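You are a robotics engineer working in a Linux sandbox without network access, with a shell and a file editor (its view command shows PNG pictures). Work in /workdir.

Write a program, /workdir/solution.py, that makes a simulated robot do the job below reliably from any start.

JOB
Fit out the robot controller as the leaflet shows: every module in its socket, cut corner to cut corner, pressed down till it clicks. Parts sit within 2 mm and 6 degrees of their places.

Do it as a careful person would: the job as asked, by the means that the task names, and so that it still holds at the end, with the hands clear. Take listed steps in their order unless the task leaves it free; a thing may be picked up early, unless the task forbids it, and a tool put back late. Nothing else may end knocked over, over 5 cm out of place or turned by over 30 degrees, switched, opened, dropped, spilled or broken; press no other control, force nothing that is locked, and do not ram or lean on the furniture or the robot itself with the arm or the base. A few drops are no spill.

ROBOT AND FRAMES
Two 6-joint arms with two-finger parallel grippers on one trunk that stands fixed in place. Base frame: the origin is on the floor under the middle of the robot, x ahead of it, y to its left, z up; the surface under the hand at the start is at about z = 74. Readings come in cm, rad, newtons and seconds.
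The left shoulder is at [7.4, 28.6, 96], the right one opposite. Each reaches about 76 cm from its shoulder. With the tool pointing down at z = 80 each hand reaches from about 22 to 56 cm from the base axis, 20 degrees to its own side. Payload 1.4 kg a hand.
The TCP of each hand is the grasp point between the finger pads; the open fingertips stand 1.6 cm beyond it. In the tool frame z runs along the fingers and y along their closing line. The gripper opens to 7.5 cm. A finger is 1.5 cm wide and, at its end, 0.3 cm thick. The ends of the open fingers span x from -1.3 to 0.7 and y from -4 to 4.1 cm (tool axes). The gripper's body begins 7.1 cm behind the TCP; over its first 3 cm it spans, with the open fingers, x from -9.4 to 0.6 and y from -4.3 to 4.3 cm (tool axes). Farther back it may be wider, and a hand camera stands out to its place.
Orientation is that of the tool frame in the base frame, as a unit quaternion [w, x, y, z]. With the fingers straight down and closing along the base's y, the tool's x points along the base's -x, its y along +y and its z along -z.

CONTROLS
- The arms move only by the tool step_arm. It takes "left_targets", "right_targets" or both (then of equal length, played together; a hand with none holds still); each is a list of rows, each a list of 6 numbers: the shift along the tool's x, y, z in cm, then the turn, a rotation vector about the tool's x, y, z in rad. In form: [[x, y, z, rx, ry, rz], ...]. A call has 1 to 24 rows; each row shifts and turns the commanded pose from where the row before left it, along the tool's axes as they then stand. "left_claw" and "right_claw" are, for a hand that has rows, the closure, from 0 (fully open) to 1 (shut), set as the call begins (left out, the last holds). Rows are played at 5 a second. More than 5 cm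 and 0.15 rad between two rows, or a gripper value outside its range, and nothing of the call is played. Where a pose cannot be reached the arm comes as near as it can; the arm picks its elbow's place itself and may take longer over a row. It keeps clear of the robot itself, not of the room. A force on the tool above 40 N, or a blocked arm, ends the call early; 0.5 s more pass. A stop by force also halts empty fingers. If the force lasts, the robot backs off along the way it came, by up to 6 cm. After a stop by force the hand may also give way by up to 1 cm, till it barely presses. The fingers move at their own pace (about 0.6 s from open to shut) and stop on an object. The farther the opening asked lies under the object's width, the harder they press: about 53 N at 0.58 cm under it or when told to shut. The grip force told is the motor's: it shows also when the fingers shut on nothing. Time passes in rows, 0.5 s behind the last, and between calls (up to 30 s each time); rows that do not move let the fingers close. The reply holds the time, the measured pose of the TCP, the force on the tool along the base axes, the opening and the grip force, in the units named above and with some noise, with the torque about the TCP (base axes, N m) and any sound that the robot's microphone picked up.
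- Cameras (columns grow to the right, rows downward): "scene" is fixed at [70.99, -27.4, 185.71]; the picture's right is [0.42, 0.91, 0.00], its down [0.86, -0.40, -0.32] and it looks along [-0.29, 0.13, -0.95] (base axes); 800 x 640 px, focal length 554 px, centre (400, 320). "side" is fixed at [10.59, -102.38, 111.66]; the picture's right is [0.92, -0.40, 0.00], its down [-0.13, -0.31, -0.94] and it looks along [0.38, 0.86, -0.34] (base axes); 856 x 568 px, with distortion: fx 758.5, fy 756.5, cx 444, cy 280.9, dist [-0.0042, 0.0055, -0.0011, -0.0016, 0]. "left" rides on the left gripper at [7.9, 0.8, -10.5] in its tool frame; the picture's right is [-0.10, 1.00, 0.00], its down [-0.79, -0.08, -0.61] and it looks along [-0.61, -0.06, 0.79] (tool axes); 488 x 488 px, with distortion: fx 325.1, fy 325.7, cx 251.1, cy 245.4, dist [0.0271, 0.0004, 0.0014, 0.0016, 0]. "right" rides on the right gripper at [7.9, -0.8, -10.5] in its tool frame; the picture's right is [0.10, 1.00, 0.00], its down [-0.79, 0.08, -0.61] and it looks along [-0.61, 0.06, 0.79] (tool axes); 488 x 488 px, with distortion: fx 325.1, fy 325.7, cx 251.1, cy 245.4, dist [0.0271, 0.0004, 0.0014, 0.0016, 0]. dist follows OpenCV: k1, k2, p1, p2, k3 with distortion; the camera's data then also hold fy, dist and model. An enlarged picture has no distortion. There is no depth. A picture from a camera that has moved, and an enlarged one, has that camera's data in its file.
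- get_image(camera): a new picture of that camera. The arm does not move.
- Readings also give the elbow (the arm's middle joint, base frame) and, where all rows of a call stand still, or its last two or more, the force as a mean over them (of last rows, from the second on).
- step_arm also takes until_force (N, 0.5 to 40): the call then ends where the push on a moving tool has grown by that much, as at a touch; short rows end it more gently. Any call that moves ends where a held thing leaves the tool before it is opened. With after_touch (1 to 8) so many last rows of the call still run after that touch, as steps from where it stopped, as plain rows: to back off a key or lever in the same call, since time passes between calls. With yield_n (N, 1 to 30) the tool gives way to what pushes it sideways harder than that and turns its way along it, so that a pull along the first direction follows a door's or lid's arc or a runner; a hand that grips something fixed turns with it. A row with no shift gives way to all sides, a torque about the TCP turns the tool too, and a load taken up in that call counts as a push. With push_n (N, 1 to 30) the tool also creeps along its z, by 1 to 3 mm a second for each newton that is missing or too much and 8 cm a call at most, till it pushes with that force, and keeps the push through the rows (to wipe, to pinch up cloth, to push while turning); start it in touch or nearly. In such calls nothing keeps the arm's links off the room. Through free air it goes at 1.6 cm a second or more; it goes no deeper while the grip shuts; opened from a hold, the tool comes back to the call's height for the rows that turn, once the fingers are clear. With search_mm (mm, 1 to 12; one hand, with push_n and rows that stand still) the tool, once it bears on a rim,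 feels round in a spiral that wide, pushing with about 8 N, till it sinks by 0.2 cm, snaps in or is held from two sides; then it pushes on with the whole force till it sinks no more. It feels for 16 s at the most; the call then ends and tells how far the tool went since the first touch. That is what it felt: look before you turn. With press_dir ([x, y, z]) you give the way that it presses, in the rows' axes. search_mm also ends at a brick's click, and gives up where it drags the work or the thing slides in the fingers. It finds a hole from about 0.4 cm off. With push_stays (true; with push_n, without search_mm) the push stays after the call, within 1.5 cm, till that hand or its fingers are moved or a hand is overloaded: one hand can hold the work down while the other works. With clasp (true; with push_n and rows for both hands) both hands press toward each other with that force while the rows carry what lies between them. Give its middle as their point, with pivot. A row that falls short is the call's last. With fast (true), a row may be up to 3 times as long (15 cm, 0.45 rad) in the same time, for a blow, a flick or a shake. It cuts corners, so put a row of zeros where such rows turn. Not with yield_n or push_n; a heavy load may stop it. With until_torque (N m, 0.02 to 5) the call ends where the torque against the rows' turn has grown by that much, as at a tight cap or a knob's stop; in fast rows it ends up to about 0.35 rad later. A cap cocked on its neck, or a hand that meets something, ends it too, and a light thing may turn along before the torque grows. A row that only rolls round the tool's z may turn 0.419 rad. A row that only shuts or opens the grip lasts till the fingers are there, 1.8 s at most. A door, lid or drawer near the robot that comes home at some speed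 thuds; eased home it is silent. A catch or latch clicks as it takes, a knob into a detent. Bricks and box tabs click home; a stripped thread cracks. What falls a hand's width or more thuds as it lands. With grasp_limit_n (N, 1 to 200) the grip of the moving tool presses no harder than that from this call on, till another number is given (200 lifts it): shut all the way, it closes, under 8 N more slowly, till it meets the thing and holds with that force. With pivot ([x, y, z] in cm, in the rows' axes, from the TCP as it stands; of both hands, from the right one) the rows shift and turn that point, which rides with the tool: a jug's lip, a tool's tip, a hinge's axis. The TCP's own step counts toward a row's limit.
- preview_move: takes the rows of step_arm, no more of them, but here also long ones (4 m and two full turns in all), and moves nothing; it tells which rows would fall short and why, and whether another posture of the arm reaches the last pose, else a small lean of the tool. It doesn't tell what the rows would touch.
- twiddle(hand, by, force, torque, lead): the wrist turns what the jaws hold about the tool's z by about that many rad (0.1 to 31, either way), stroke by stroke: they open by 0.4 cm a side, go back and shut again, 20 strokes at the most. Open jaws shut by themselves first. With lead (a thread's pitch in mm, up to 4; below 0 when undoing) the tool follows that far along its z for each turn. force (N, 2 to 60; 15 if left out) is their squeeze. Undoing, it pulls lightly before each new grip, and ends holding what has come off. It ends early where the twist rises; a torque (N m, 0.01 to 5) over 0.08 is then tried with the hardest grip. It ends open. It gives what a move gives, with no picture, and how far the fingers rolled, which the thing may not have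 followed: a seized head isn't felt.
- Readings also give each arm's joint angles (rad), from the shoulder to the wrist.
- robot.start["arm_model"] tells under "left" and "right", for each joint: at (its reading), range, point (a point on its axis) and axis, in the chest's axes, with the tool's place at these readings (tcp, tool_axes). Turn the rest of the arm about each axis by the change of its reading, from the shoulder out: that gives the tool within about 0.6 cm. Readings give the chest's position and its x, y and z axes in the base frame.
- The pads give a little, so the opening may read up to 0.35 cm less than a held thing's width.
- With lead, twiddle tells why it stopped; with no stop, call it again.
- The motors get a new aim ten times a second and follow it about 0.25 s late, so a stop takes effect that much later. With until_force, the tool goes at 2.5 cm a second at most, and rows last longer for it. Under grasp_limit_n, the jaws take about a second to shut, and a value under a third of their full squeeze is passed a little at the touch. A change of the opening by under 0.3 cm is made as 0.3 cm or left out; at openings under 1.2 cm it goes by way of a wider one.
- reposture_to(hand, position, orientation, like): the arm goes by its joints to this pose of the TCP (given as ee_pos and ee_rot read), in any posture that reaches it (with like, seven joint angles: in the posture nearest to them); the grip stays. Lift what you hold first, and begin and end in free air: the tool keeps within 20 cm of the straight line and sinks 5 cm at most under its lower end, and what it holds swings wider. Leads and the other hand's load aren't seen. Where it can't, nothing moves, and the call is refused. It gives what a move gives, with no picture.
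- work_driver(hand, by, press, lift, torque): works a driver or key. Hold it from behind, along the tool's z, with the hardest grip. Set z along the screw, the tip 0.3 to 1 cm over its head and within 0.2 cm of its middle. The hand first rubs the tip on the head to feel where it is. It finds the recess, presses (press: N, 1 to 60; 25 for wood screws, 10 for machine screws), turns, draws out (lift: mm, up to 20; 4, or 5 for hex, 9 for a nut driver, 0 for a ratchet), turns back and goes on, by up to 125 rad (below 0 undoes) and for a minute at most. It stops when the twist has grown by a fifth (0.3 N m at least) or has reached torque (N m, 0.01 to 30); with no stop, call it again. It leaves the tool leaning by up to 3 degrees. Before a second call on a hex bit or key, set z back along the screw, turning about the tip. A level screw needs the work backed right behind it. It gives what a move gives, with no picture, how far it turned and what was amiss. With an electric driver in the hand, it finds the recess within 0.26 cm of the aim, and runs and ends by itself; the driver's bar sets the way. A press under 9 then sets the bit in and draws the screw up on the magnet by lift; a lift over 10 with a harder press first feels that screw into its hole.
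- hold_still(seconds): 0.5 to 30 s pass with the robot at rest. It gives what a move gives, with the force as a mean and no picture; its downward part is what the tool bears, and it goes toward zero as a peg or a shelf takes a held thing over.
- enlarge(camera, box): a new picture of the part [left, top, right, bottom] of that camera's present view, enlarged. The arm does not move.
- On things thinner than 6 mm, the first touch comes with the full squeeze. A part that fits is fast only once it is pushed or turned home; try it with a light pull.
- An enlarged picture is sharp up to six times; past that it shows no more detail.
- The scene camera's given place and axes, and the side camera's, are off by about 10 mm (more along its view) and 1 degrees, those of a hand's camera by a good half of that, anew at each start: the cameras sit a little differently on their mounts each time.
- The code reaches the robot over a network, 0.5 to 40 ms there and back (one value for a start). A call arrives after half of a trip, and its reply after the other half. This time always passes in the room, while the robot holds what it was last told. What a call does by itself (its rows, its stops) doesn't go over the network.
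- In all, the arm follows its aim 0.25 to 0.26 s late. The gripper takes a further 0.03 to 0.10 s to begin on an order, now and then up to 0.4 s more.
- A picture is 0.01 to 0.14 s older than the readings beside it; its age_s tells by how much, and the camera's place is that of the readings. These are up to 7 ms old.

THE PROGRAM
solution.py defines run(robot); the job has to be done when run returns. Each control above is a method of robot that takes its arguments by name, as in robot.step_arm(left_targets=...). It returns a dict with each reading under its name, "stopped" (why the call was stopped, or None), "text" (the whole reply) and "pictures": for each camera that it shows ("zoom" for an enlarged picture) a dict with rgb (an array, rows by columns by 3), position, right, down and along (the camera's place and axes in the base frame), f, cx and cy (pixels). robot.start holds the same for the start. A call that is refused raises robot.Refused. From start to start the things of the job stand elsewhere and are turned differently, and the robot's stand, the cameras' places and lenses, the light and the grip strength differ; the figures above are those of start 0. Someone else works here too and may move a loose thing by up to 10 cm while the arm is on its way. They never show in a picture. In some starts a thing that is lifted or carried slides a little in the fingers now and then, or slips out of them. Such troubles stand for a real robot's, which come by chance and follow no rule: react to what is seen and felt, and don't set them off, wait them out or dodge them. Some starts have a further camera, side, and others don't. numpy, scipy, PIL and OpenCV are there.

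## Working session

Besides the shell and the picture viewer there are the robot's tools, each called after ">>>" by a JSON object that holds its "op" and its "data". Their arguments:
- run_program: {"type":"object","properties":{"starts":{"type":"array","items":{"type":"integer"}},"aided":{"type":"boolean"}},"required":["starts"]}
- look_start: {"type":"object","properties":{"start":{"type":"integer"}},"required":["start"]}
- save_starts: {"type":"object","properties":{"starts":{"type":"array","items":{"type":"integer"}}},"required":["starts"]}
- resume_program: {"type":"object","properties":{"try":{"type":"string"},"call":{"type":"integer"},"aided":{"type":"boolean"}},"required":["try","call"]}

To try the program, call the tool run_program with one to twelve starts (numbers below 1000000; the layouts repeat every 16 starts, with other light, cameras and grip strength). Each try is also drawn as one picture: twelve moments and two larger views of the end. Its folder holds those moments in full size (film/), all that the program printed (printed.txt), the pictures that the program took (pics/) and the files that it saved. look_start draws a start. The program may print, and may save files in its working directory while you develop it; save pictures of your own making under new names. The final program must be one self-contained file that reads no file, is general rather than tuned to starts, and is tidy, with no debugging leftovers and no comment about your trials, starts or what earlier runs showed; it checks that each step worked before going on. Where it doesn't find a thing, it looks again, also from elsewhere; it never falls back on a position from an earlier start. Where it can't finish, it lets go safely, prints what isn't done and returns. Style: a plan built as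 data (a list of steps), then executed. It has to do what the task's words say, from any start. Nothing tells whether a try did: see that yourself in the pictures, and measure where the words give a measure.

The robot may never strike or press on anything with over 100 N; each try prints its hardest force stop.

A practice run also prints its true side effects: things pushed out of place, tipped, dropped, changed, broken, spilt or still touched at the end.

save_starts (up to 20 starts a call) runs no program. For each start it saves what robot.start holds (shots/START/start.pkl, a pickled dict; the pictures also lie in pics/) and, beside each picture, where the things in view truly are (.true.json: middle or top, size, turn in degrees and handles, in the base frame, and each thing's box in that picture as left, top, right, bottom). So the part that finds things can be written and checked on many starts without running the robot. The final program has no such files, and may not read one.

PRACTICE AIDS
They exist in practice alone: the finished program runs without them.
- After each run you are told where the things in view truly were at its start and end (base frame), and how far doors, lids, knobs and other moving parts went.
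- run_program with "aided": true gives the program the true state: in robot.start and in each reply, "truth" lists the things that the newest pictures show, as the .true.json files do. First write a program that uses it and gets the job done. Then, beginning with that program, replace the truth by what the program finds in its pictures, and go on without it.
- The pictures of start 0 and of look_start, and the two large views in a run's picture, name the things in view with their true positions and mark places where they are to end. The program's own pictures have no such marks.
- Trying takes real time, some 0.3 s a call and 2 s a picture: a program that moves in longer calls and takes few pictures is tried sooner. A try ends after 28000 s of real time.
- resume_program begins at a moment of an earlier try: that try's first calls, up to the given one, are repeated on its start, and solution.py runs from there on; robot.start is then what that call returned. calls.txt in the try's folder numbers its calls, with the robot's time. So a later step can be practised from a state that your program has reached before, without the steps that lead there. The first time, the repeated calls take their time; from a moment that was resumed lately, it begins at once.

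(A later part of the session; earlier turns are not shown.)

>>> {"op": "run_program", "data": {"starts": [144,145,146,147,148,149,150,151,152,153,154,155]}}

```text
start 144: the program ran to its end; ended at 2056 s after 1596 calls; force stops 0; side effects: none; picture: runs/033_start144/film.png
truly, at the start (base frame, cm): power supply middle [54.7, 38.9, 76.0], turned -101.0 degrees; processor module middle [48.0, -38.0, 75.0], turned 89.0 degrees; large amplifier middle [27.6, -0.2, 75.3], turned -147.0 degrees; small amplifier middle [38.4, -59.4, 75.0], turned 171.0 degrees; large amplifier middle [64.8, 26.0, 75.3], turned 79.0 degrees; small amplifier middle [58.6, -45.7, 75.0], turned -74.0 degrees; large amplifier middle [35.6, 32.6, 75.3], turned -123.0 degrees; small amplifier middle [33.8, -37.5, 75.0], turned -20.0 degrees; safety relay middle [32.6, 22.2, 75.1], turned -120.0 degrees; fuse carrier middle [58.6, 15.1, 74.7], turned -135.0 degrees; safety relay middle [48.9, 19.1, 75.1], turned -41.0 degrees; fuse carrier middle [44.1, 38.7, 74.7], turned 48.0 degrees; backup battery middle [37.4, -10.8, 75.2], turned -156.0 degrees; green terminal block middle [36.7, -21.3, 74.9], turned 88.0 degrees; red terminal block middle [30.1, -48.5, 74.9], turned 143.0 degrees; grey terminal block middle [45.3, -50.6, 74.9], turned -131.0 degrees
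truly, at the end (base frame, cm): power supply middle [54.1, 5.0, 78.4], turned -91.0 degrees; processor module middle [54.1, -0.2, 78.4], turned -90.0 degrees; large amplifier middle [54.1, -9.4, 78.7], turned -90.0 degrees; small amplifier middle [54.1, -22.6, 78.0], turned -90.0 degrees; large amplifier middle [54.1, -14.1, 78.7], turned -90.0 degrees; small amplifier middle [54.1, -26.7, 78.0], turned -90.0 degrees; large amplifier middle [54.1, -4.7, 78.7], turned -90.0 degrees; small amplifier middle [54.1, -18.5, 78.0], turned -90.0 degrees; safety relay middle [45.3, 5.8, 77.4], turned -90.0 degrees; fuse carrier middle [45.3, -7.4, 76.8], turned -90.0 degrees; safety relay middle [45.3, 1.2, 77.3], turned -90.0 degrees; fuse carrier middle [45.3, -3.4, 76.8], turned -90.0 degrees; backup battery middle [45.3, -11.8, 77.2], turned -90.0 degrees; green terminal block middle [45.3, -16.6, 76.7], turned -90.0 degrees; red terminal block middle [45.3, -21.3, 76.7], turned -90.0 degrees; grey terminal block middle [45.3, -26.0, 76.7], turned -90.0 degrees
PSU: the power supply needed a closer look.
CPU: a module has slipped out of the right hand.
J5: a module has slipped out of the right hand.
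BAT: the backup battery needed a closer look.
Every module has clicked and sits upright.

start 145: the program ran to its end; ended at 1968 s after 1586 calls; force stops 0; side effects: none; picture: runs/033_start145/film.png
truly, at the start (base frame, cm): power supply middle [64.4, 39.8, 76.0], turned -159.0 degrees; processor module middle [41.5, -28.4, 75.0], turned 33.0 degrees; large amplifier middle [58.8, 30.6, 75.3], turned -28.0 degrees; small amplifier middle [41.7, -45.8, 75.0], turned -119.0 degrees; large amplifier middle [38.0, 21.5, 77.5], turned 45.0 degrees; small amplifier middle [26.6, -27.9, 75.0], turned 115.0 degrees; large amplifier middle [47.4, 31.4, 75.3], turned 113.0 degrees; small amplifier middle [62.2, -46.2, 75.0], turned 44.0 degrees; safety relay middle [48.7, 46.4, 75.1], turned -91.0 degrees; fuse carrier middle [27.2, 25.1, 74.7], turned -120.0 degrees; safety relay middle [32.9, 2.5, 75.1], turned -66.0 degrees; fuse carrier middle [35.9, 55.2, 74.7], turned -59.0 degrees; backup battery middle [64.9, -31.8, 75.2], turned -100.0 degrees; green terminal block middle [37.5, -5.9, 74.9], turned 176.0 degrees; red terminal block middle [64.4, -5.8, 74.9], turned 25.0 degrees; grey terminal block middle [60.7, -20.2, 74.9], turned 114.0 degrees
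truly, at the end (base frame, cm): power supply middle [54.1, 20.0, 78.4], turned -90.0 degrees; processor module middle [54.1, 14.8, 78.4], turned -90.0 degrees; large amplifier middle [54.1, 0.9, 78.7], turned -90.0 degrees; small amplifier middle [54.1, -7.6, 78.0], turned -90.0 degrees; large amplifier middle [54.1, 10.3, 78.7], turned -90.0 degrees; small amplifier middle [54.1, -11.7, 78.0], turned -90.0 degrees; large amplifier middle [54.1, 5.6, 78.7], turned -90.0 degrees; small amplifier middle [54.1, -3.5, 78.0], turned -90.0 degrees; safety relay middle [45.3, 16.2, 77.3], turned -90.0 degrees; fuse carrier middle [45.3, 11.6, 76.8], turned -90.0 degrees; safety relay middle [45.3, 20.8, 77.3], turned -90.0 degrees; fuse carrier middle [45.3, 7.6, 76.8], turned -90.0 degrees; backup battery middle [45.3, 3.2, 77.2], turned -90.0 degrees; green terminal block middle [45.3, -1.6, 76.7], turned -90.0 degrees; red terminal block middle [45.3, -6.3, 76.7], turned -90.0 degrees; grey terminal block middle [45.3, -11.0, 76.7], turned -90.0 degrees
Every module has clicked and sits upright.

start 146: the program ran to its end; ended at 2073 s after 1694 calls; force stops 0; side effects: none; picture: runs/033_start146/film.png
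truly, at the start (base frame, cm): power supply middle [76.6, 23.6, 76.0], turned 168.0 degrees; processor module middle [37.7, -19.1, 75.0], turned 112.0 degrees; large amplifier middle [37.4, -4.5, 75.3], turned -137.0 degrees; small amplifier middle [44.0, -57.1, 75.0], turned 134.0 degrees; large amplifier middle [62.9, 24.9, 75.3], turned 7.0 degrees; small amplifier middle [58.4, -41.2, 75.0], turned -106.0 degrees; large amplifier middle [40.9, 48.3, 75.3], turned 47.0 degrees; small amplifier middle [35.0, -32.1, 75.0], turned 112.0 degrees; safety relay middle [40.9, 9.9, 75.1], turned 142.0 degrees; fuse carrier middle [54.3, 23.8, 74.7], turned -80.0 degrees; safety relay middle [55.5, 40.4, 75.1], turned -89.0 degrees; fuse carrier middle [42.4, 29.9, 74.7], turned 91.0 degrees; backup battery middle [48.6, -42.3, 75.2], turned -139.0 degrees; green terminal block middle [62.8, -32.3, 74.9], turned -161.0 degrees; red terminal block middle [73.0, -44.2, 74.9], turned -21.0 degrees; grey terminal block middle [40.3, -48.2, 74.9], turned -136.0 degrees
truly, at the end (base frame, cm): power supply middle [59.1, 10.0, 78.4], turned -90.0 degrees; processor module middle [59.1, 4.8, 78.4], turned -90.0 degrees; large amplifier middle [59.1, -4.4, 78.7], turned -90.0 degrees; small amplifier middle [59.1, -13.5, 78.0], turned -90.0 degrees; large amplifier middle [59.1, 0.3, 78.7], turned -90.0 degrees; small amplifier middle [59.1, -21.7, 78.0], turned -90.0 degrees; large amplifier middle [59.1, -9.0, 78.7], turned -90.0 degrees; small amplifier middle [59.1, -17.6, 78.0], turned -90.0 degrees; safety relay middle [50.3, 10.8, 77.3], turned -90.0 degrees; fuse carrier middle [50.3, -2.4, 76.8], turned -90.0 degrees; safety relay middle [50.3, 6.2, 77.3], turned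 -90.0 degrees; fuse carrier middle [50.3, 1.6, 76.8], turned -90.0 degrees; backup battery middle [50.3, -6.8, 77.2], turned -90.0 degrees; green terminal block middle [50.3, -11.6, 76.7], turned -90.0 degrees; red terminal block middle [50.3, -16.3, 76.8], turned -90.0 degrees; grey terminal block middle [50.3, -21.0, 76.7], turned -90.0 degrees
PSU: the power supply is not where it was.
BAT: the backup battery needed a closer look.
Every module has clicked and sits upright.

start 147: the program ran to its end; ended at 1773 s after 1445 calls; force stops 3, the hardest at 40 N; side effects: none; picture: runs/033_start147/film.png
truly, at the start (base frame, cm): power supply middle [59.5, 33.8, 76.0], turned 143.0 degrees; processor module middle [30.1, -29.3, 75.0], turned 145.0 degrees; large amplifier middle [45.4, 40.2, 75.3], turned 51.0 degrees; small amplifier middle [26.5, -44.4, 75.0], turned 180.0 degrees; large amplifier middle [61.8, 43.9, 75.3], turned 89.0 degrees; small amplifier middle [69.9, -38.4, 75.0], turned 110.0 degrees; large amplifier middle [59.2, 19.1, 75.3], turned 161.0 degrees; small amplifier middle [46.4, -49.4, 75.0], turned 72.0 degrees; safety relay middle [34.8, 38.0, 75.1], turned -154.0 degrees; fuse carrier middle [50.4, 31.4, 74.7], turned -92.0 degrees; safety relay middle [49.6, 19.4, 75.1], turned 69.0 degrees; fuse carrier middle [36.4, 17.2, 74.7], turned 40.0 degrees; backup battery middle [55.0, -42.6, 75.2], turned -92.0 degrees; green terminal block middle [33.0, -3.1, 74.9], turned 76.0 degrees; red terminal block middle [62.0, -64.3, 74.9], turned 64.0 degrees; grey terminal block middle [30.6, -59.3, 74.9], turned 9.0 degrees
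truly, at the end (base frame, cm): power supply middle [54.1, 5.0, 78.4], turned -90.0 degrees; processor module middle [54.1, -0.2, 78.4], turned -90.0 degrees; large amplifier middle [54.1, -9.4, 78.7], turned -90.0 degrees; small amplifier middle [54.1, -26.7, 78.0], turned -90.0 degrees; large amplifier middle [54.1, -14.1, 78.7], turned -90.0 degrees; small amplifier middle [54.1, -18.5, 78.0], turned -90.0 degrees; large amplifier middle [54.1, -4.7, 78.7], turned -90.0 degrees; small amplifier middle [54.1, -22.6, 78.0], turned -90.0 degrees; safety relay middle [45.3, 5.8, 77.3], turned -91.0 degrees; fuse carrier middle [45.3, -3.4, 76.8], turned -91.0 degrees; safety relay middle [45.3, 1.2, 77.3], turned -90.0 degrees; fuse carrier middle [45.3, -7.4, 76.9], turned -90.0 degrees; backup battery middle [45.3, -11.8, 77.2], turned -90.0 degrees; green terminal block middle [45.3, -16.6, 76.7], turned -90.0 degrees; red terminal block middle [45.3, -21.3, 76.7], turned -90.0 degrees; grey terminal block middle [45.3, -26.0, 76.7], turned -90.0 degrees
BAT: the backup battery needed a closer look.
Every module has clicked and sits upright.

start 148: the program ran to its end; ended at 2501 s after 1971 calls; force stops 1, the hardest at 41 N; side effects: none; picture: runs/033_start148/film.png
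truly, at the start (base frame, cm): power supply middle [42.1, 29.4, 76.0], turned 146.0 degrees; processor module middle [50.3, -26.2, 75.0], turned -44.0 degrees; large amplifier middle [56.0, 26.8, 77.5], turned -83.0 degrees; small amplifier middle [52.9, -36.2, 75.0], turned 64.0 degrees; large amplifier middle [51.3, 34.8, 75.3], turned 6.0 degrees; small amplifier middle [36.5, -23.1, 75.0], turned 106.0 degrees; large amplifier middle [64.5, 35.8, 75.3], turned -10.0 degrees; small amplifier middle [30.6, -37.4, 75.0], turned -64.0 degrees; safety relay middle [61.1, 58.2, 75.1], turned 77.0 degrees; fuse carrier middle [23.1, 34.2, 74.7], turned 72.0 degrees; safety relay middle [32.0, 36.3, 75.1], turned -156.0 degrees; fuse carrier middle [31.2, 11.6, 74.7], turned 167.0 degrees; backup battery middle [64.3, -31.5, 75.2], turned -111.0 degrees; green terminal block middle [53.8, -44.0, 74.9], turned -108.0 degrees; red terminal block middle [38.8, -10.3, 74.9], turned -135.0 degrees; grey terminal block middle [74.8, -37.3, 74.9], turned -9.0 degrees
truly, at the end (base frame, cm): power supply middle [54.1, 20.0, 78.4], turned -90.0 degrees; processor module middle [54.1, 14.8, 78.4], turned -90.0 degrees; large amplifier middle [54.1, 10.3, 78.7], turned -90.0 degrees; small amplifier middle [54.1, -3.5, 78.0], turned -91.0 degrees; large amplifier middle [54.1, 5.6, 78.7], turned -90.0 degrees; small amplifier middle [54.1, -7.6, 78.0], turned -90.0 degrees; large amplifier middle [54.1, 0.9, 78.7], turned -90.0 degrees; small amplifier middle [54.1, -11.7, 78.0], turned -90.0 degrees; safety relay middle [45.3, 16.2, 77.3], turned -90.0 degrees; fuse carrier middle [45.3, 7.6, 76.8], turned -90.0 degrees; safety relay middle [45.3, 20.8, 77.3], turned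 -90.0 degrees; fuse carrier middle [45.3, 11.6, 76.8], turned -90.0 degrees; backup battery middle [45.3, 3.2, 77.2], turned -90.0 degrees; green terminal block middle [45.3, -1.6, 76.7], turned -90.0 degrees; red terminal block middle [45.3, -6.3, 76.7], turned -90.0 degrees; grey terminal block middle [45.3, -11.0, 76.7], turned -90.0 degrees
K1: the safety relay does not go into K1.
K1: the safety relay is not where it was.
X2: the red terminal block needed a closer look.
X2: the red terminal block does not go into X2.
Every module has clicked and sits upright.

start 149: the program ran to its end; ended at 1805 s after 1504 calls; force stops 0; side effects: none; picture: runs/033_start149/film.png
truly, at the start (base frame, cm): power supply middle [48.2, 33.5, 76.0], turned 103.0 degrees; processor module middle [22.4, -31.6, 75.0], turned 60.0 degrees; large amplifier middle [72.3, 46.8, 75.3], turned -24.0 degrees; small amplifier middle [48.2, -24.8, 75.0], turned -122.0 degrees; large amplifier middle [35.7, 49.3, 75.3], turned 28.0 degrees; small amplifier middle [36.5, -41.8, 75.0], turned 154.0 degrees; large amplifier middle [54.6, 44.7, 75.3], turned 13.0 degrees; small amplifier middle [58.5, -32.9, 75.0], turned 48.0 degrees; safety relay middle [57.6, 26.6, 75.1], turned 87.0 degrees; fuse carrier middle [27.8, 1.3, 74.7], turned -48.0 degrees; safety relay middle [31.4, 35.8, 75.1], turned 175.0 degrees; fuse carrier middle [33.8, 16.0, 74.7], turned 105.0 degrees; backup battery middle [49.8, -45.4, 75.2], turned -8.0 degrees; green terminal block middle [32.7, -4.8, 74.9], turned -42.0 degrees; red terminal block middle [62.5, -24.7, 74.9], turned 128.0 degrees; grey terminal block middle [32.4, -13.0, 74.9], turned 36.0 degrees
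truly, at the end (base frame, cm): power supply middle [54.1, 15.0, 78.5], turned -90.0 degrees; processor module middle [54.1, 9.8, 78.4], turned -90.0 degrees; large amplifier middle [54.1, -4.1, 78.7], turned -90.0 degrees; small amplifier middle [54.1, -16.7, 78.0], turned -90.0 degrees; large amplifier middle [54.1, 5.3, 78.7], turned -90.0 degrees; small amplifier middle [54.1, -12.6, 78.0], turned -90.0 degrees; large amplifier middle [54.1, 0.6, 78.7], turned -90.0 degrees; small amplifier middle [54.1, -8.5, 78.0], turned -90.0 degrees; safety relay middle [45.3, 11.2, 77.3], turned -90.0 degrees; fuse carrier middle [45.3, 2.6, 76.8], turned -90.0 degrees; safety relay middle [45.3, 15.8, 77.3], turned -90.0 degrees; fuse carrier middle [45.3, 6.6, 76.8], turned -90.0 degrees; backup battery middle [45.3, -1.8, 77.2], turned -90.0 degrees; green terminal block middle [45.3, -6.6, 76.7], turned -90.0 degrees; red terminal block middle [45.3, -11.3, 76.7], turned -90.0 degrees; grey terminal block middle [45.3, -16.0, 76.7], turned -90.0 degrees
BAT: the backup battery needed a closer look.
Every module has clicked and sits upright.

start 150: the program ran to its end; ended at 2022 s after 1615 calls; force stops 0; side effects: none; picture: runs/033_start150/film.png
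truly, at the start (base frame, cm): power supply middle [41.3, 36.4, 76.0], turned -21.0 degrees; processor module middle [46.0, -38.4, 75.0], turned -29.0 degrees; large amplifier middle [48.2, 47.6, 75.3], turned -27.0 degrees; small amplifier middle [32.3, -12.4, 75.0], turned -165.0 degrees; large amplifier middle [64.2, 9.0, 75.3], turned -11.0 degrees; small amplifier middle [57.7, -42.3, 75.0], turned 16.0 degrees; large amplifier middle [33.8, 14.1, 75.3], turned -86.0 degrees; small amplifier middle [66.3, -32.2, 75.0], turned 100.0 degrees; safety relay middle [57.5, 30.1, 75.1], turned 160.0 degrees; fuse carrier middle [71.2, 30.6, 74.7], turned -103.0 degrees; safety relay middle [57.3, 40.1, 75.1], turned -89.0 degrees; fuse carrier middle [52.9, 20.7, 74.7], turned -33.0 degrees; backup battery middle [32.6, -35.5, 75.2], turned -51.0 degrees; green terminal block middle [48.2, -47.4, 74.9], turned 31.0 degrees; red terminal block middle [40.3, -50.5, 74.9], turned -84.0 degrees; grey terminal block middle [69.3, -50.2, 74.9], turned -7.0 degrees
truly, at the end (base frame, cm): power supply middle [54.1, 10.0, 78.4], turned -90.0 degrees; processor module middle [54.1, 4.8, 78.4], turned -90.0 degrees; large amplifier middle [54.1, -4.5, 78.7], turned -90.0 degrees; small amplifier middle [54.1, -21.7, 78.0], turned -90.0 degrees; large amplifier middle [54.1, 0.3, 78.7], turned -90.0 degrees; small amplifier middle [54.1, -17.6, 78.0], turned -90.0 degrees; large amplifier middle [54.1, -9.1, 78.7], turned -90.0 degrees; small amplifier middle [54.1, -13.5, 78.0], turned -90.0 degrees; safety relay middle [45.3, 6.2, 77.4], turned -90.0 degrees; fuse carrier middle [45.3, -2.4, 76.8], turned -90.0 degrees; safety relay middle [45.3, 10.8, 77.3], turned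 -90.0 degrees; fuse carrier middle [45.3, 1.6, 76.8], turned -90.0 degrees; backup battery middle [45.3, -6.8, 77.2], turned -90.0 degrees; green terminal block middle [45.3, -11.6, 76.7], turned -90.0 degrees; red terminal block middle [45.3, -16.3, 76.7], turned -90.0 degrees; grey terminal block middle [45.3, -21.0, 76.7], turned -90.0 degrees
PSU: the large amplifier needed a closer look.
J2: the large amplifier needed a closer look.
BAT: the backup battery needed a closer look.
Every module has clicked and sits upright.

start 151: the program ran to its end; ended at 2201 s after 1738 calls; force stops 0; side effects: none; picture: runs/033_start151/film.png
truly, at the start (base frame, cm): power supply middle [47.5, 52.4, 76.0], turned 32.0 degrees; processor module middle [44.4, -53.4, 75.0], turned 24.0 degrees; large amplifier middle [61.2, 20.3, 75.3], turned -127.0 degrees; small amplifier middle [29.6, -45.3, 75.0], turned 9.0 degrees; large amplifier middle [47.0, 22.0, 75.3], turned -34.0 degrees; small amplifier middle [55.3, -48.1, 75.0], turned -141.0 degrees; large amplifier middle [65.2, 37.0, 75.3], turned -159.0 degrees; small amplifier middle [68.3, -39.0, 75.0], turned -117.0 degrees; safety relay middle [29.2, 9.2, 75.1], turned 71.0 degrees; fuse carrier middle [53.0, 29.7, 74.7], turned -98.0 degrees; safety relay middle [34.1, 38.7, 75.1], turned -96.0 degrees; fuse carrier middle [38.2, 22.1, 74.7], turned 157.0 degrees; backup battery middle [32.6, -7.5, 75.2], turned 22.0 degrees; green terminal block middle [32.9, -31.8, 74.9], turned 88.0 degrees; red terminal block middle [42.7, -29.3, 74.9], turned 172.0 degrees; grey terminal block middle [32.6, -21.0, 74.9], turned 34.0 degrees
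truly, at the end (base frame, cm): power supply middle [54.1, 10.0, 78.4], turned -90.0 degrees; processor module middle [54.1, 4.8, 78.4], turned -90.0 degrees; large amplifier middle [54.1, -4.4, 78.7], turned -90.0 degrees; small amplifier middle [54.1, -13.5, 78.0], turned -90.0 degrees; large amplifier middle [54.1, 0.3, 78.7], turned -90.0 degrees; small amplifier middle [54.1, -17.7, 78.0], turned -90.0 degrees; large amplifier middle [54.1, -9.1, 78.7], turned -90.0 degrees; small amplifier middle [54.1, -21.7, 78.0], turned -90.0 degrees; safety relay middle [45.3, 6.2, 77.3], turned -90.0 degrees; fuse carrier middle [45.3, -2.4, 76.8], turned -89.0 degrees; safety relay middle [45.3, 10.8, 77.3], turned -90.0 degrees; fuse carrier middle [45.3, 1.6, 76.8], turned -90.0 degrees; backup battery middle [45.3, -6.8, 77.2], turned -90.0 degrees; green terminal block middle [45.3, -11.6, 76.7], turned -90.0 degrees; red terminal block middle [45.3, -16.3, 76.7], turned -90.0 degrees; grey terminal block middle [45.3, -21.0, 76.8], turned -91.0 degrees
PSU: a module has slipped out of the left hand.
CPU: a module has slipped out of the right hand.
J2: the large amplifier is not where it was.
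K1: the safety relay is not where it was.
Every module has clicked and sits upright.

start 152: the program ran to its end; ended at 1905 s after 1570 calls; force stops 1, the hardest at 40 N; side effects: none; picture: runs/033_start152/film.png
truly, at the start (base frame, cm): power supply middle [68.3, 39.0, 76.0], turned -17.0 degrees; processor module middle [62.9, -29.5, 75.0], turned -119.0 degrees; large amplifier middle [35.2, 9.8, 75.3], turned -113.0 degrees; small amplifier middle [46.5, -26.8, 75.0], turned -75.0 degrees; large amplifier middle [34.0, 47.5, 75.3], turned 146.0 degrees; small amplifier middle [49.5, -46.3, 75.0], turned 23.0 degrees; large amplifier middle [64.2, 23.4, 75.3], turned -16.0 degrees; small amplifier middle [25.3, -23.6, 75.0], turned 21.0 degrees; safety relay middle [45.5, 34.1, 75.1], turned -122.0 degrees; fuse carrier middle [53.6, 43.0, 74.7], turned 102.0 degrees; safety relay middle [51.6, 50.8, 75.1], turned -46.0 degrees; fuse carrier middle [27.2, 23.6, 74.7], turned 161.0 degrees; backup battery middle [29.5, -8.1, 75.2], turned -69.0 degrees; green terminal block middle [37.8, -22.9, 74.9], turned -69.0 degrees; red terminal block middle [66.5, -47.0, 74.9], turned 37.0 degrees; grey terminal block middle [70.2, -38.5, 74.9], turned 62.0 degrees
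truly, at the end (base frame, cm): power supply middle [54.1, 20.0, 78.4], turned -90.0 degrees; processor module middle [54.1, 14.8, 78.4], turned -90.0 degrees; large amplifier middle [54.1, 0.9, 78.7], turned -90.0 degrees; small amplifier middle [54.1, -11.7, 78.0], turned -90.0 degrees; large amplifier middle [54.1, 10.3, 78.7], turned -90.0 degrees; small amplifier middle [54.1, -3.5, 78.1], turned -91.0 degrees; large amplifier middle [54.1, 5.6, 78.7], turned -90.0 degrees; small amplifier middle [54.1, -7.6, 78.0], turned -91.0 degrees; safety relay middle [45.3, 20.8, 77.3], turned -90.0 degrees; fuse carrier middle [45.3, 11.6, 76.8], turned -90.0 degrees; safety relay middle [45.3, 16.2, 77.3], turned -90.0 degrees; fuse carrier middle [45.3, 7.6, 76.8], turned -90.0 degrees; backup battery middle [45.3, 3.2, 77.2], turned -90.0 degrees; green terminal block middle [45.3, -1.6, 76.7], turned -90.0 degrees; red terminal block middle [45.3, -6.3, 76.7], turned -90.0 degrees; grey terminal block middle [45.3, -11.0, 76.7], turned -90.0 degrees
J3: the left arm was stopped on its way.
BAT: the backup battery needed a closer look.
Every module has clicked and sits upright.

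start 153: the program ran to its end; ended at 2148 s after 1686 calls; force stops 0; side effects: none; picture: runs/033_start153/film.png
truly, at the start (base frame, cm): power supply middle [66.5, 45.3, 76.0], turned -29.0 degrees; processor module middle [34.7, -33.4, 75.0], turned -9.0 degrees; large amplifier middle [61.9, 30.2, 75.3], turned -32.0 degrees; small amplifier middle [59.6, -32.8, 75.0], turned -85.0 degrees; large amplifier middle [48.3, 55.5, 75.3], turned 113.0 degrees; small amplifier middle [49.2, -33.3, 75.0], turned -78.0 degrees; large amplifier middle [33.4, 36.0, 75.3], turned -79.0 degrees; small amplifier middle [31.3, -17.9, 75.0], turned -23.0 degrees; safety relay middle [45.9, 42.1, 75.1], turned 42.0 degrees; fuse carrier middle [45.5, 33.4, 74.7], turned -84.0 degrees; safety relay middle [55.2, 43.9, 75.1], turned 2.0 degrees; fuse carrier middle [31.4, 9.4, 74.7], turned 0.0 degrees; backup battery middle [44.6, -22.5, 75.2], turned -164.0 degrees; green terminal block middle [33.6, -4.4, 74.9], turned -90.0 degrees; red terminal block middle [69.0, -38.4, 74.9], turned 135.0 degrees; grey terminal block middle [46.9, -47.1, 74.9], turned 7.0 degrees
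truly, at the end (base frame, cm): power supply middle [54.1, 20.0, 78.4], turned -90.0 degrees; processor module middle [54.1, 14.8, 78.4], turned -90.0 degrees; large amplifier middle [54.1, 0.9, 78.7], turned -90.0 degrees; small amplifier middle [54.1, -11.7, 78.0], turned -90.0 degrees; large amplifier middle [54.1, 5.6, 78.7], turned -90.0 degrees; small amplifier middle [54.1, -3.5, 78.0], turned -90.0 degrees; large amplifier middle [54.1, 10.3, 78.7], turned -90.0 degrees; small amplifier middle [54.1, -7.6, 78.0], turned -90.0 degrees; safety relay middle [45.3, 16.2, 77.3], turned -90.0 degrees; fuse carrier middle [45.3, 7.6, 76.8], turned -90.0 degrees; safety relay middle [45.3, 20.8, 77.3], turned -90.0 degrees; fuse carrier middle [45.3, 11.6, 76.8], turned -90.0 degrees; backup battery middle [45.3, 3.2, 77.2], turned -90.0 degrees; green terminal block middle [45.3, -1.6, 76.7], turned -90.0 degrees; red terminal block middle [45.3, -6.3, 76.7], turned -91.0 degrees; grey terminal block middle [45.3, -11.0, 76.7], turned -90.0 degrees
J5: the small amplifier needed a closer look.
J5: the small amplifier is not where it was.
BAT: the backup battery needed a closer look.
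Every module has clicked and sits upright.

start 154: the program ran to its end; ended at 2096 s after 1661 calls; force stops 0; side effects: none; picture: runs/033_start154/film.png
truly, at the start (base frame, cm): power supply middle [33.8, 9.4, 76.0], turned -87.0 degrees; processor module middle [26.1, -45.7, 75.0], turned 62.0 degrees; large amplifier middle [60.8, 33.9, 75.3], turned -148.0 degrees; small amplifier middle [23.7, -22.2, 75.0], turned -17.0 degrees; large amplifier middle [69.1, 19.3, 75.3], turned -79.0 degrees; small amplifier middle [35.8, -46.7, 75.0], turned 90.0 degrees; large amplifier middle [48.3, 44.1, 75.3], turned 76.0 degrees; small amplifier middle [44.0, -35.5, 76.8], turned -56.0 degrees; safety relay middle [62.5, -6.6, 75.1], turned -9.0 degrees; fuse carrier middle [46.8, 29.8, 74.7], turned -95.0 degrees; safety relay middle [58.3, 22.8, 75.1], turned -63.0 degrees; fuse carrier middle [33.8, 23.2, 74.7], turned -66.0 degrees; backup battery middle [54.9, -39.9, 75.2], turned 43.0 degrees; green terminal block middle [65.9, -38.8, 74.9], turned -26.0 degrees; red terminal block middle [57.6, -46.1, 74.9], turned -79.0 degrees; grey terminal block middle [51.5, -52.3, 74.9], turned -139.0 degrees
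truly, at the end (base frame, cm): power supply middle [54.1, 10.0, 78.4], turned -90.0 degrees; processor module middle [54.1, 4.8, 78.5], turned -90.0 degrees; large amplifier middle [54.1, -9.1, 78.7], turned -90.0 degrees; small amplifier middle [54.1, -21.7, 78.0], turned -90.0 degrees; large amplifier middle [54.1, 0.3, 78.7], turned -90.0 degrees; small amplifier middle [54.1, -17.6, 78.0], turned -90.0 degrees; large amplifier middle [54.1, -4.4, 78.7], turned -90.0 degrees; small amplifier middle [54.1, -13.5, 78.0], turned -90.0 degrees; safety relay middle [45.3, 10.8, 77.3], turned -90.0 degrees; fuse carrier middle [45.3, 1.6, 76.8], turned -90.0 degrees; safety relay middle [45.3, 6.2, 77.3], turned -90.0 degrees; fuse carrier middle [45.3, -2.4, 76.8], turned -90.0 degrees; backup battery middle [45.3, -6.8, 77.2], turned -90.0 degrees; green terminal block middle [45.3, -11.6, 76.7], turned -90.0 degrees; red terminal block middle [45.3, -16.3, 76.7], turned -90.0 degrees; grey terminal block middle [45.3, -21.0, 76.7], turned -91.0 degrees
PSU: the safety relay needed a closer look.
Every module has clicked and sits upright.

start 155: the program ran to its end; ended at 2258 s after 1764 calls; force stops 0; side effects: none; picture: runs/033_start155/film.png
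truly, at the start (base frame, cm): power supply middle [51.8, 27.2, 76.0], turned -138.0 degrees; processor module middle [65.4, -32.9, 75.0], turned -7.0 degrees; large amplifier middle [44.0, 43.5, 75.3], turned -65.0 degrees; small amplifier middle [37.9, 1.8, 75.0], turned 122.0 degrees; large amplifier middle [76.6, 35.2, 75.3], turned -126.0 degrees; small amplifier middle [49.5, -27.7, 75.0], turned -90.0 degrees; large amplifier middle [70.1, 52.8, 75.3], turned -83.0 degrees; small amplifier middle [34.4, -9.8, 75.0], turned -81.0 degrees; safety relay middle [71.7, 22.1, 75.1], turned -67.0 degrees; fuse carrier middle [57.2, 37.9, 74.7], turned 148.0 degrees; safety relay middle [40.1, 19.8, 75.1], turned -2.0 degrees; fuse carrier middle [64.4, 26.3, 74.7], turned -113.0 degrees; backup battery middle [57.0, -34.1, 75.2], turned 166.0 degrees; green terminal block middle [40.7, -32.2, 74.9], turned 58.0 degrees; red terminal block middle [60.6, -47.0, 74.9], turned -82.0 degrees; grey terminal block middle [36.8, -50.4, 74.9], turned 115.0 degrees
truly, at the end (base frame, cm): power supply middle [59.1, 15.0, 78.4], turned -90.0 degrees; processor module middle [59.1, 9.8, 78.4], turned -90.0 degrees; large amplifier middle [59.1, 5.3, 78.7], turned -90.0 degrees; small amplifier middle [59.1, -8.5, 78.0], turned -90.0 degrees; large amplifier middle [59.1, -4.1, 78.7], turned -90.0 degrees; small amplifier middle [59.1, -16.7, 78.0], turned -90.0 degrees; large amplifier middle [59.0, 0.6, 78.8], turned -90.0 degrees; small amplifier middle [59.1, -12.6, 78.0], turned -91.0 degrees; safety relay middle [50.3, 11.2, 77.3], turned -90.0 degrees; fuse carrier middle [50.3, 2.6, 76.8], turned -90.0 degrees; safety relay middle [50.3, 15.8, 77.3], turned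 -90.0 degrees; fuse carrier middle [50.3, 6.6, 76.8], turned -90.0 degrees; backup battery middle [50.3, -1.8, 77.2], turned -90.0 degrees; green terminal block middle [50.3, -6.6, 76.7], turned -90.0 degrees; red terminal block middle [50.3, -11.3, 76.7], turned -90.0 degrees; grey terminal block middle [50.3, -16.0, 76.7], turned -90.0 degrees
PSU: the power supply needed a closer look.
Every module has clicked and sits upright.
```

```bash
cd /workdir; for s in 147 148 152; do echo == $s; grep -n -i -E "stop|limit" runs/033_start$s/calls.txt | cut -c1-260; done; head -5 runs/033_start147/calls.txt | cut -c1-200; ls runs/033_start147/film; cmp solution.py dev/solution_033.py && echo same
```

```text
== 147
== 148
== 152
1 3.5 s step_arm
2 7.1 s step_arm
3 7.2 s get_image
4 7.5 s enlarge
5 8.1 s enlarge
00_0s.png
01_268s.png
02_567s.png
03_845s.png
04_1095s.png
05_1355s.png
06_1542s.png
07_1672s.png
08_1687s.png
09_1708s.png
10_1754s.png
11_1773s.png
same
```

View /workdir/runs/033_start155/film.png

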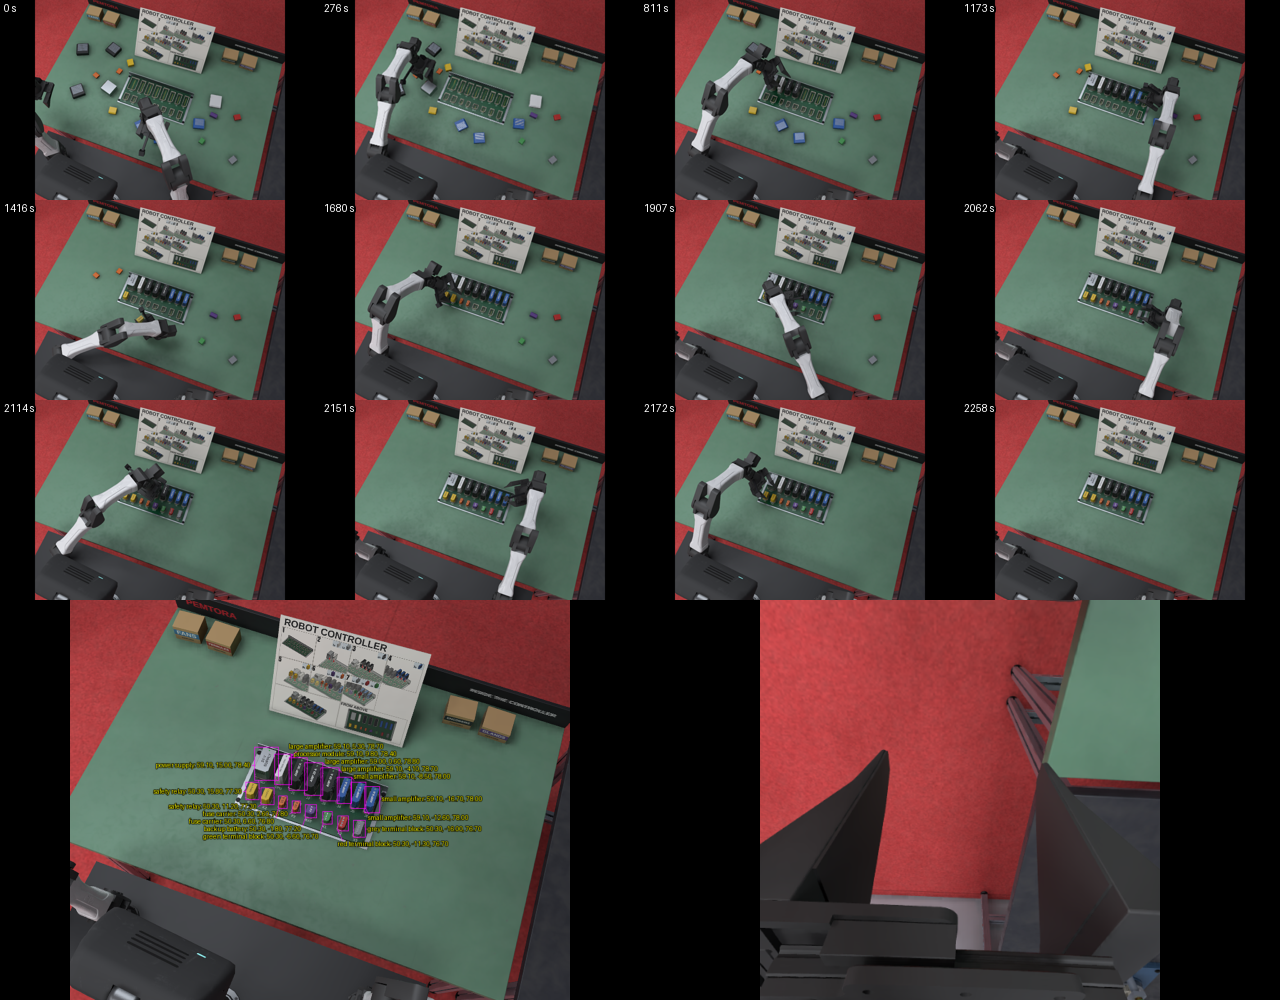

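```bash
cd /workdir && cmp solution.py dev/solution_033.py && echo identical && python3 -m py_compile solution.py && echo compiles && wc -l solution.py && (grep -nE "\bopen\(|np\.load|pickle|imread|exec\(|truth" solution.py || echo "no file reads / truth")
```

```text
identical
compiles
2539 solution.py
no file reads / truth
```

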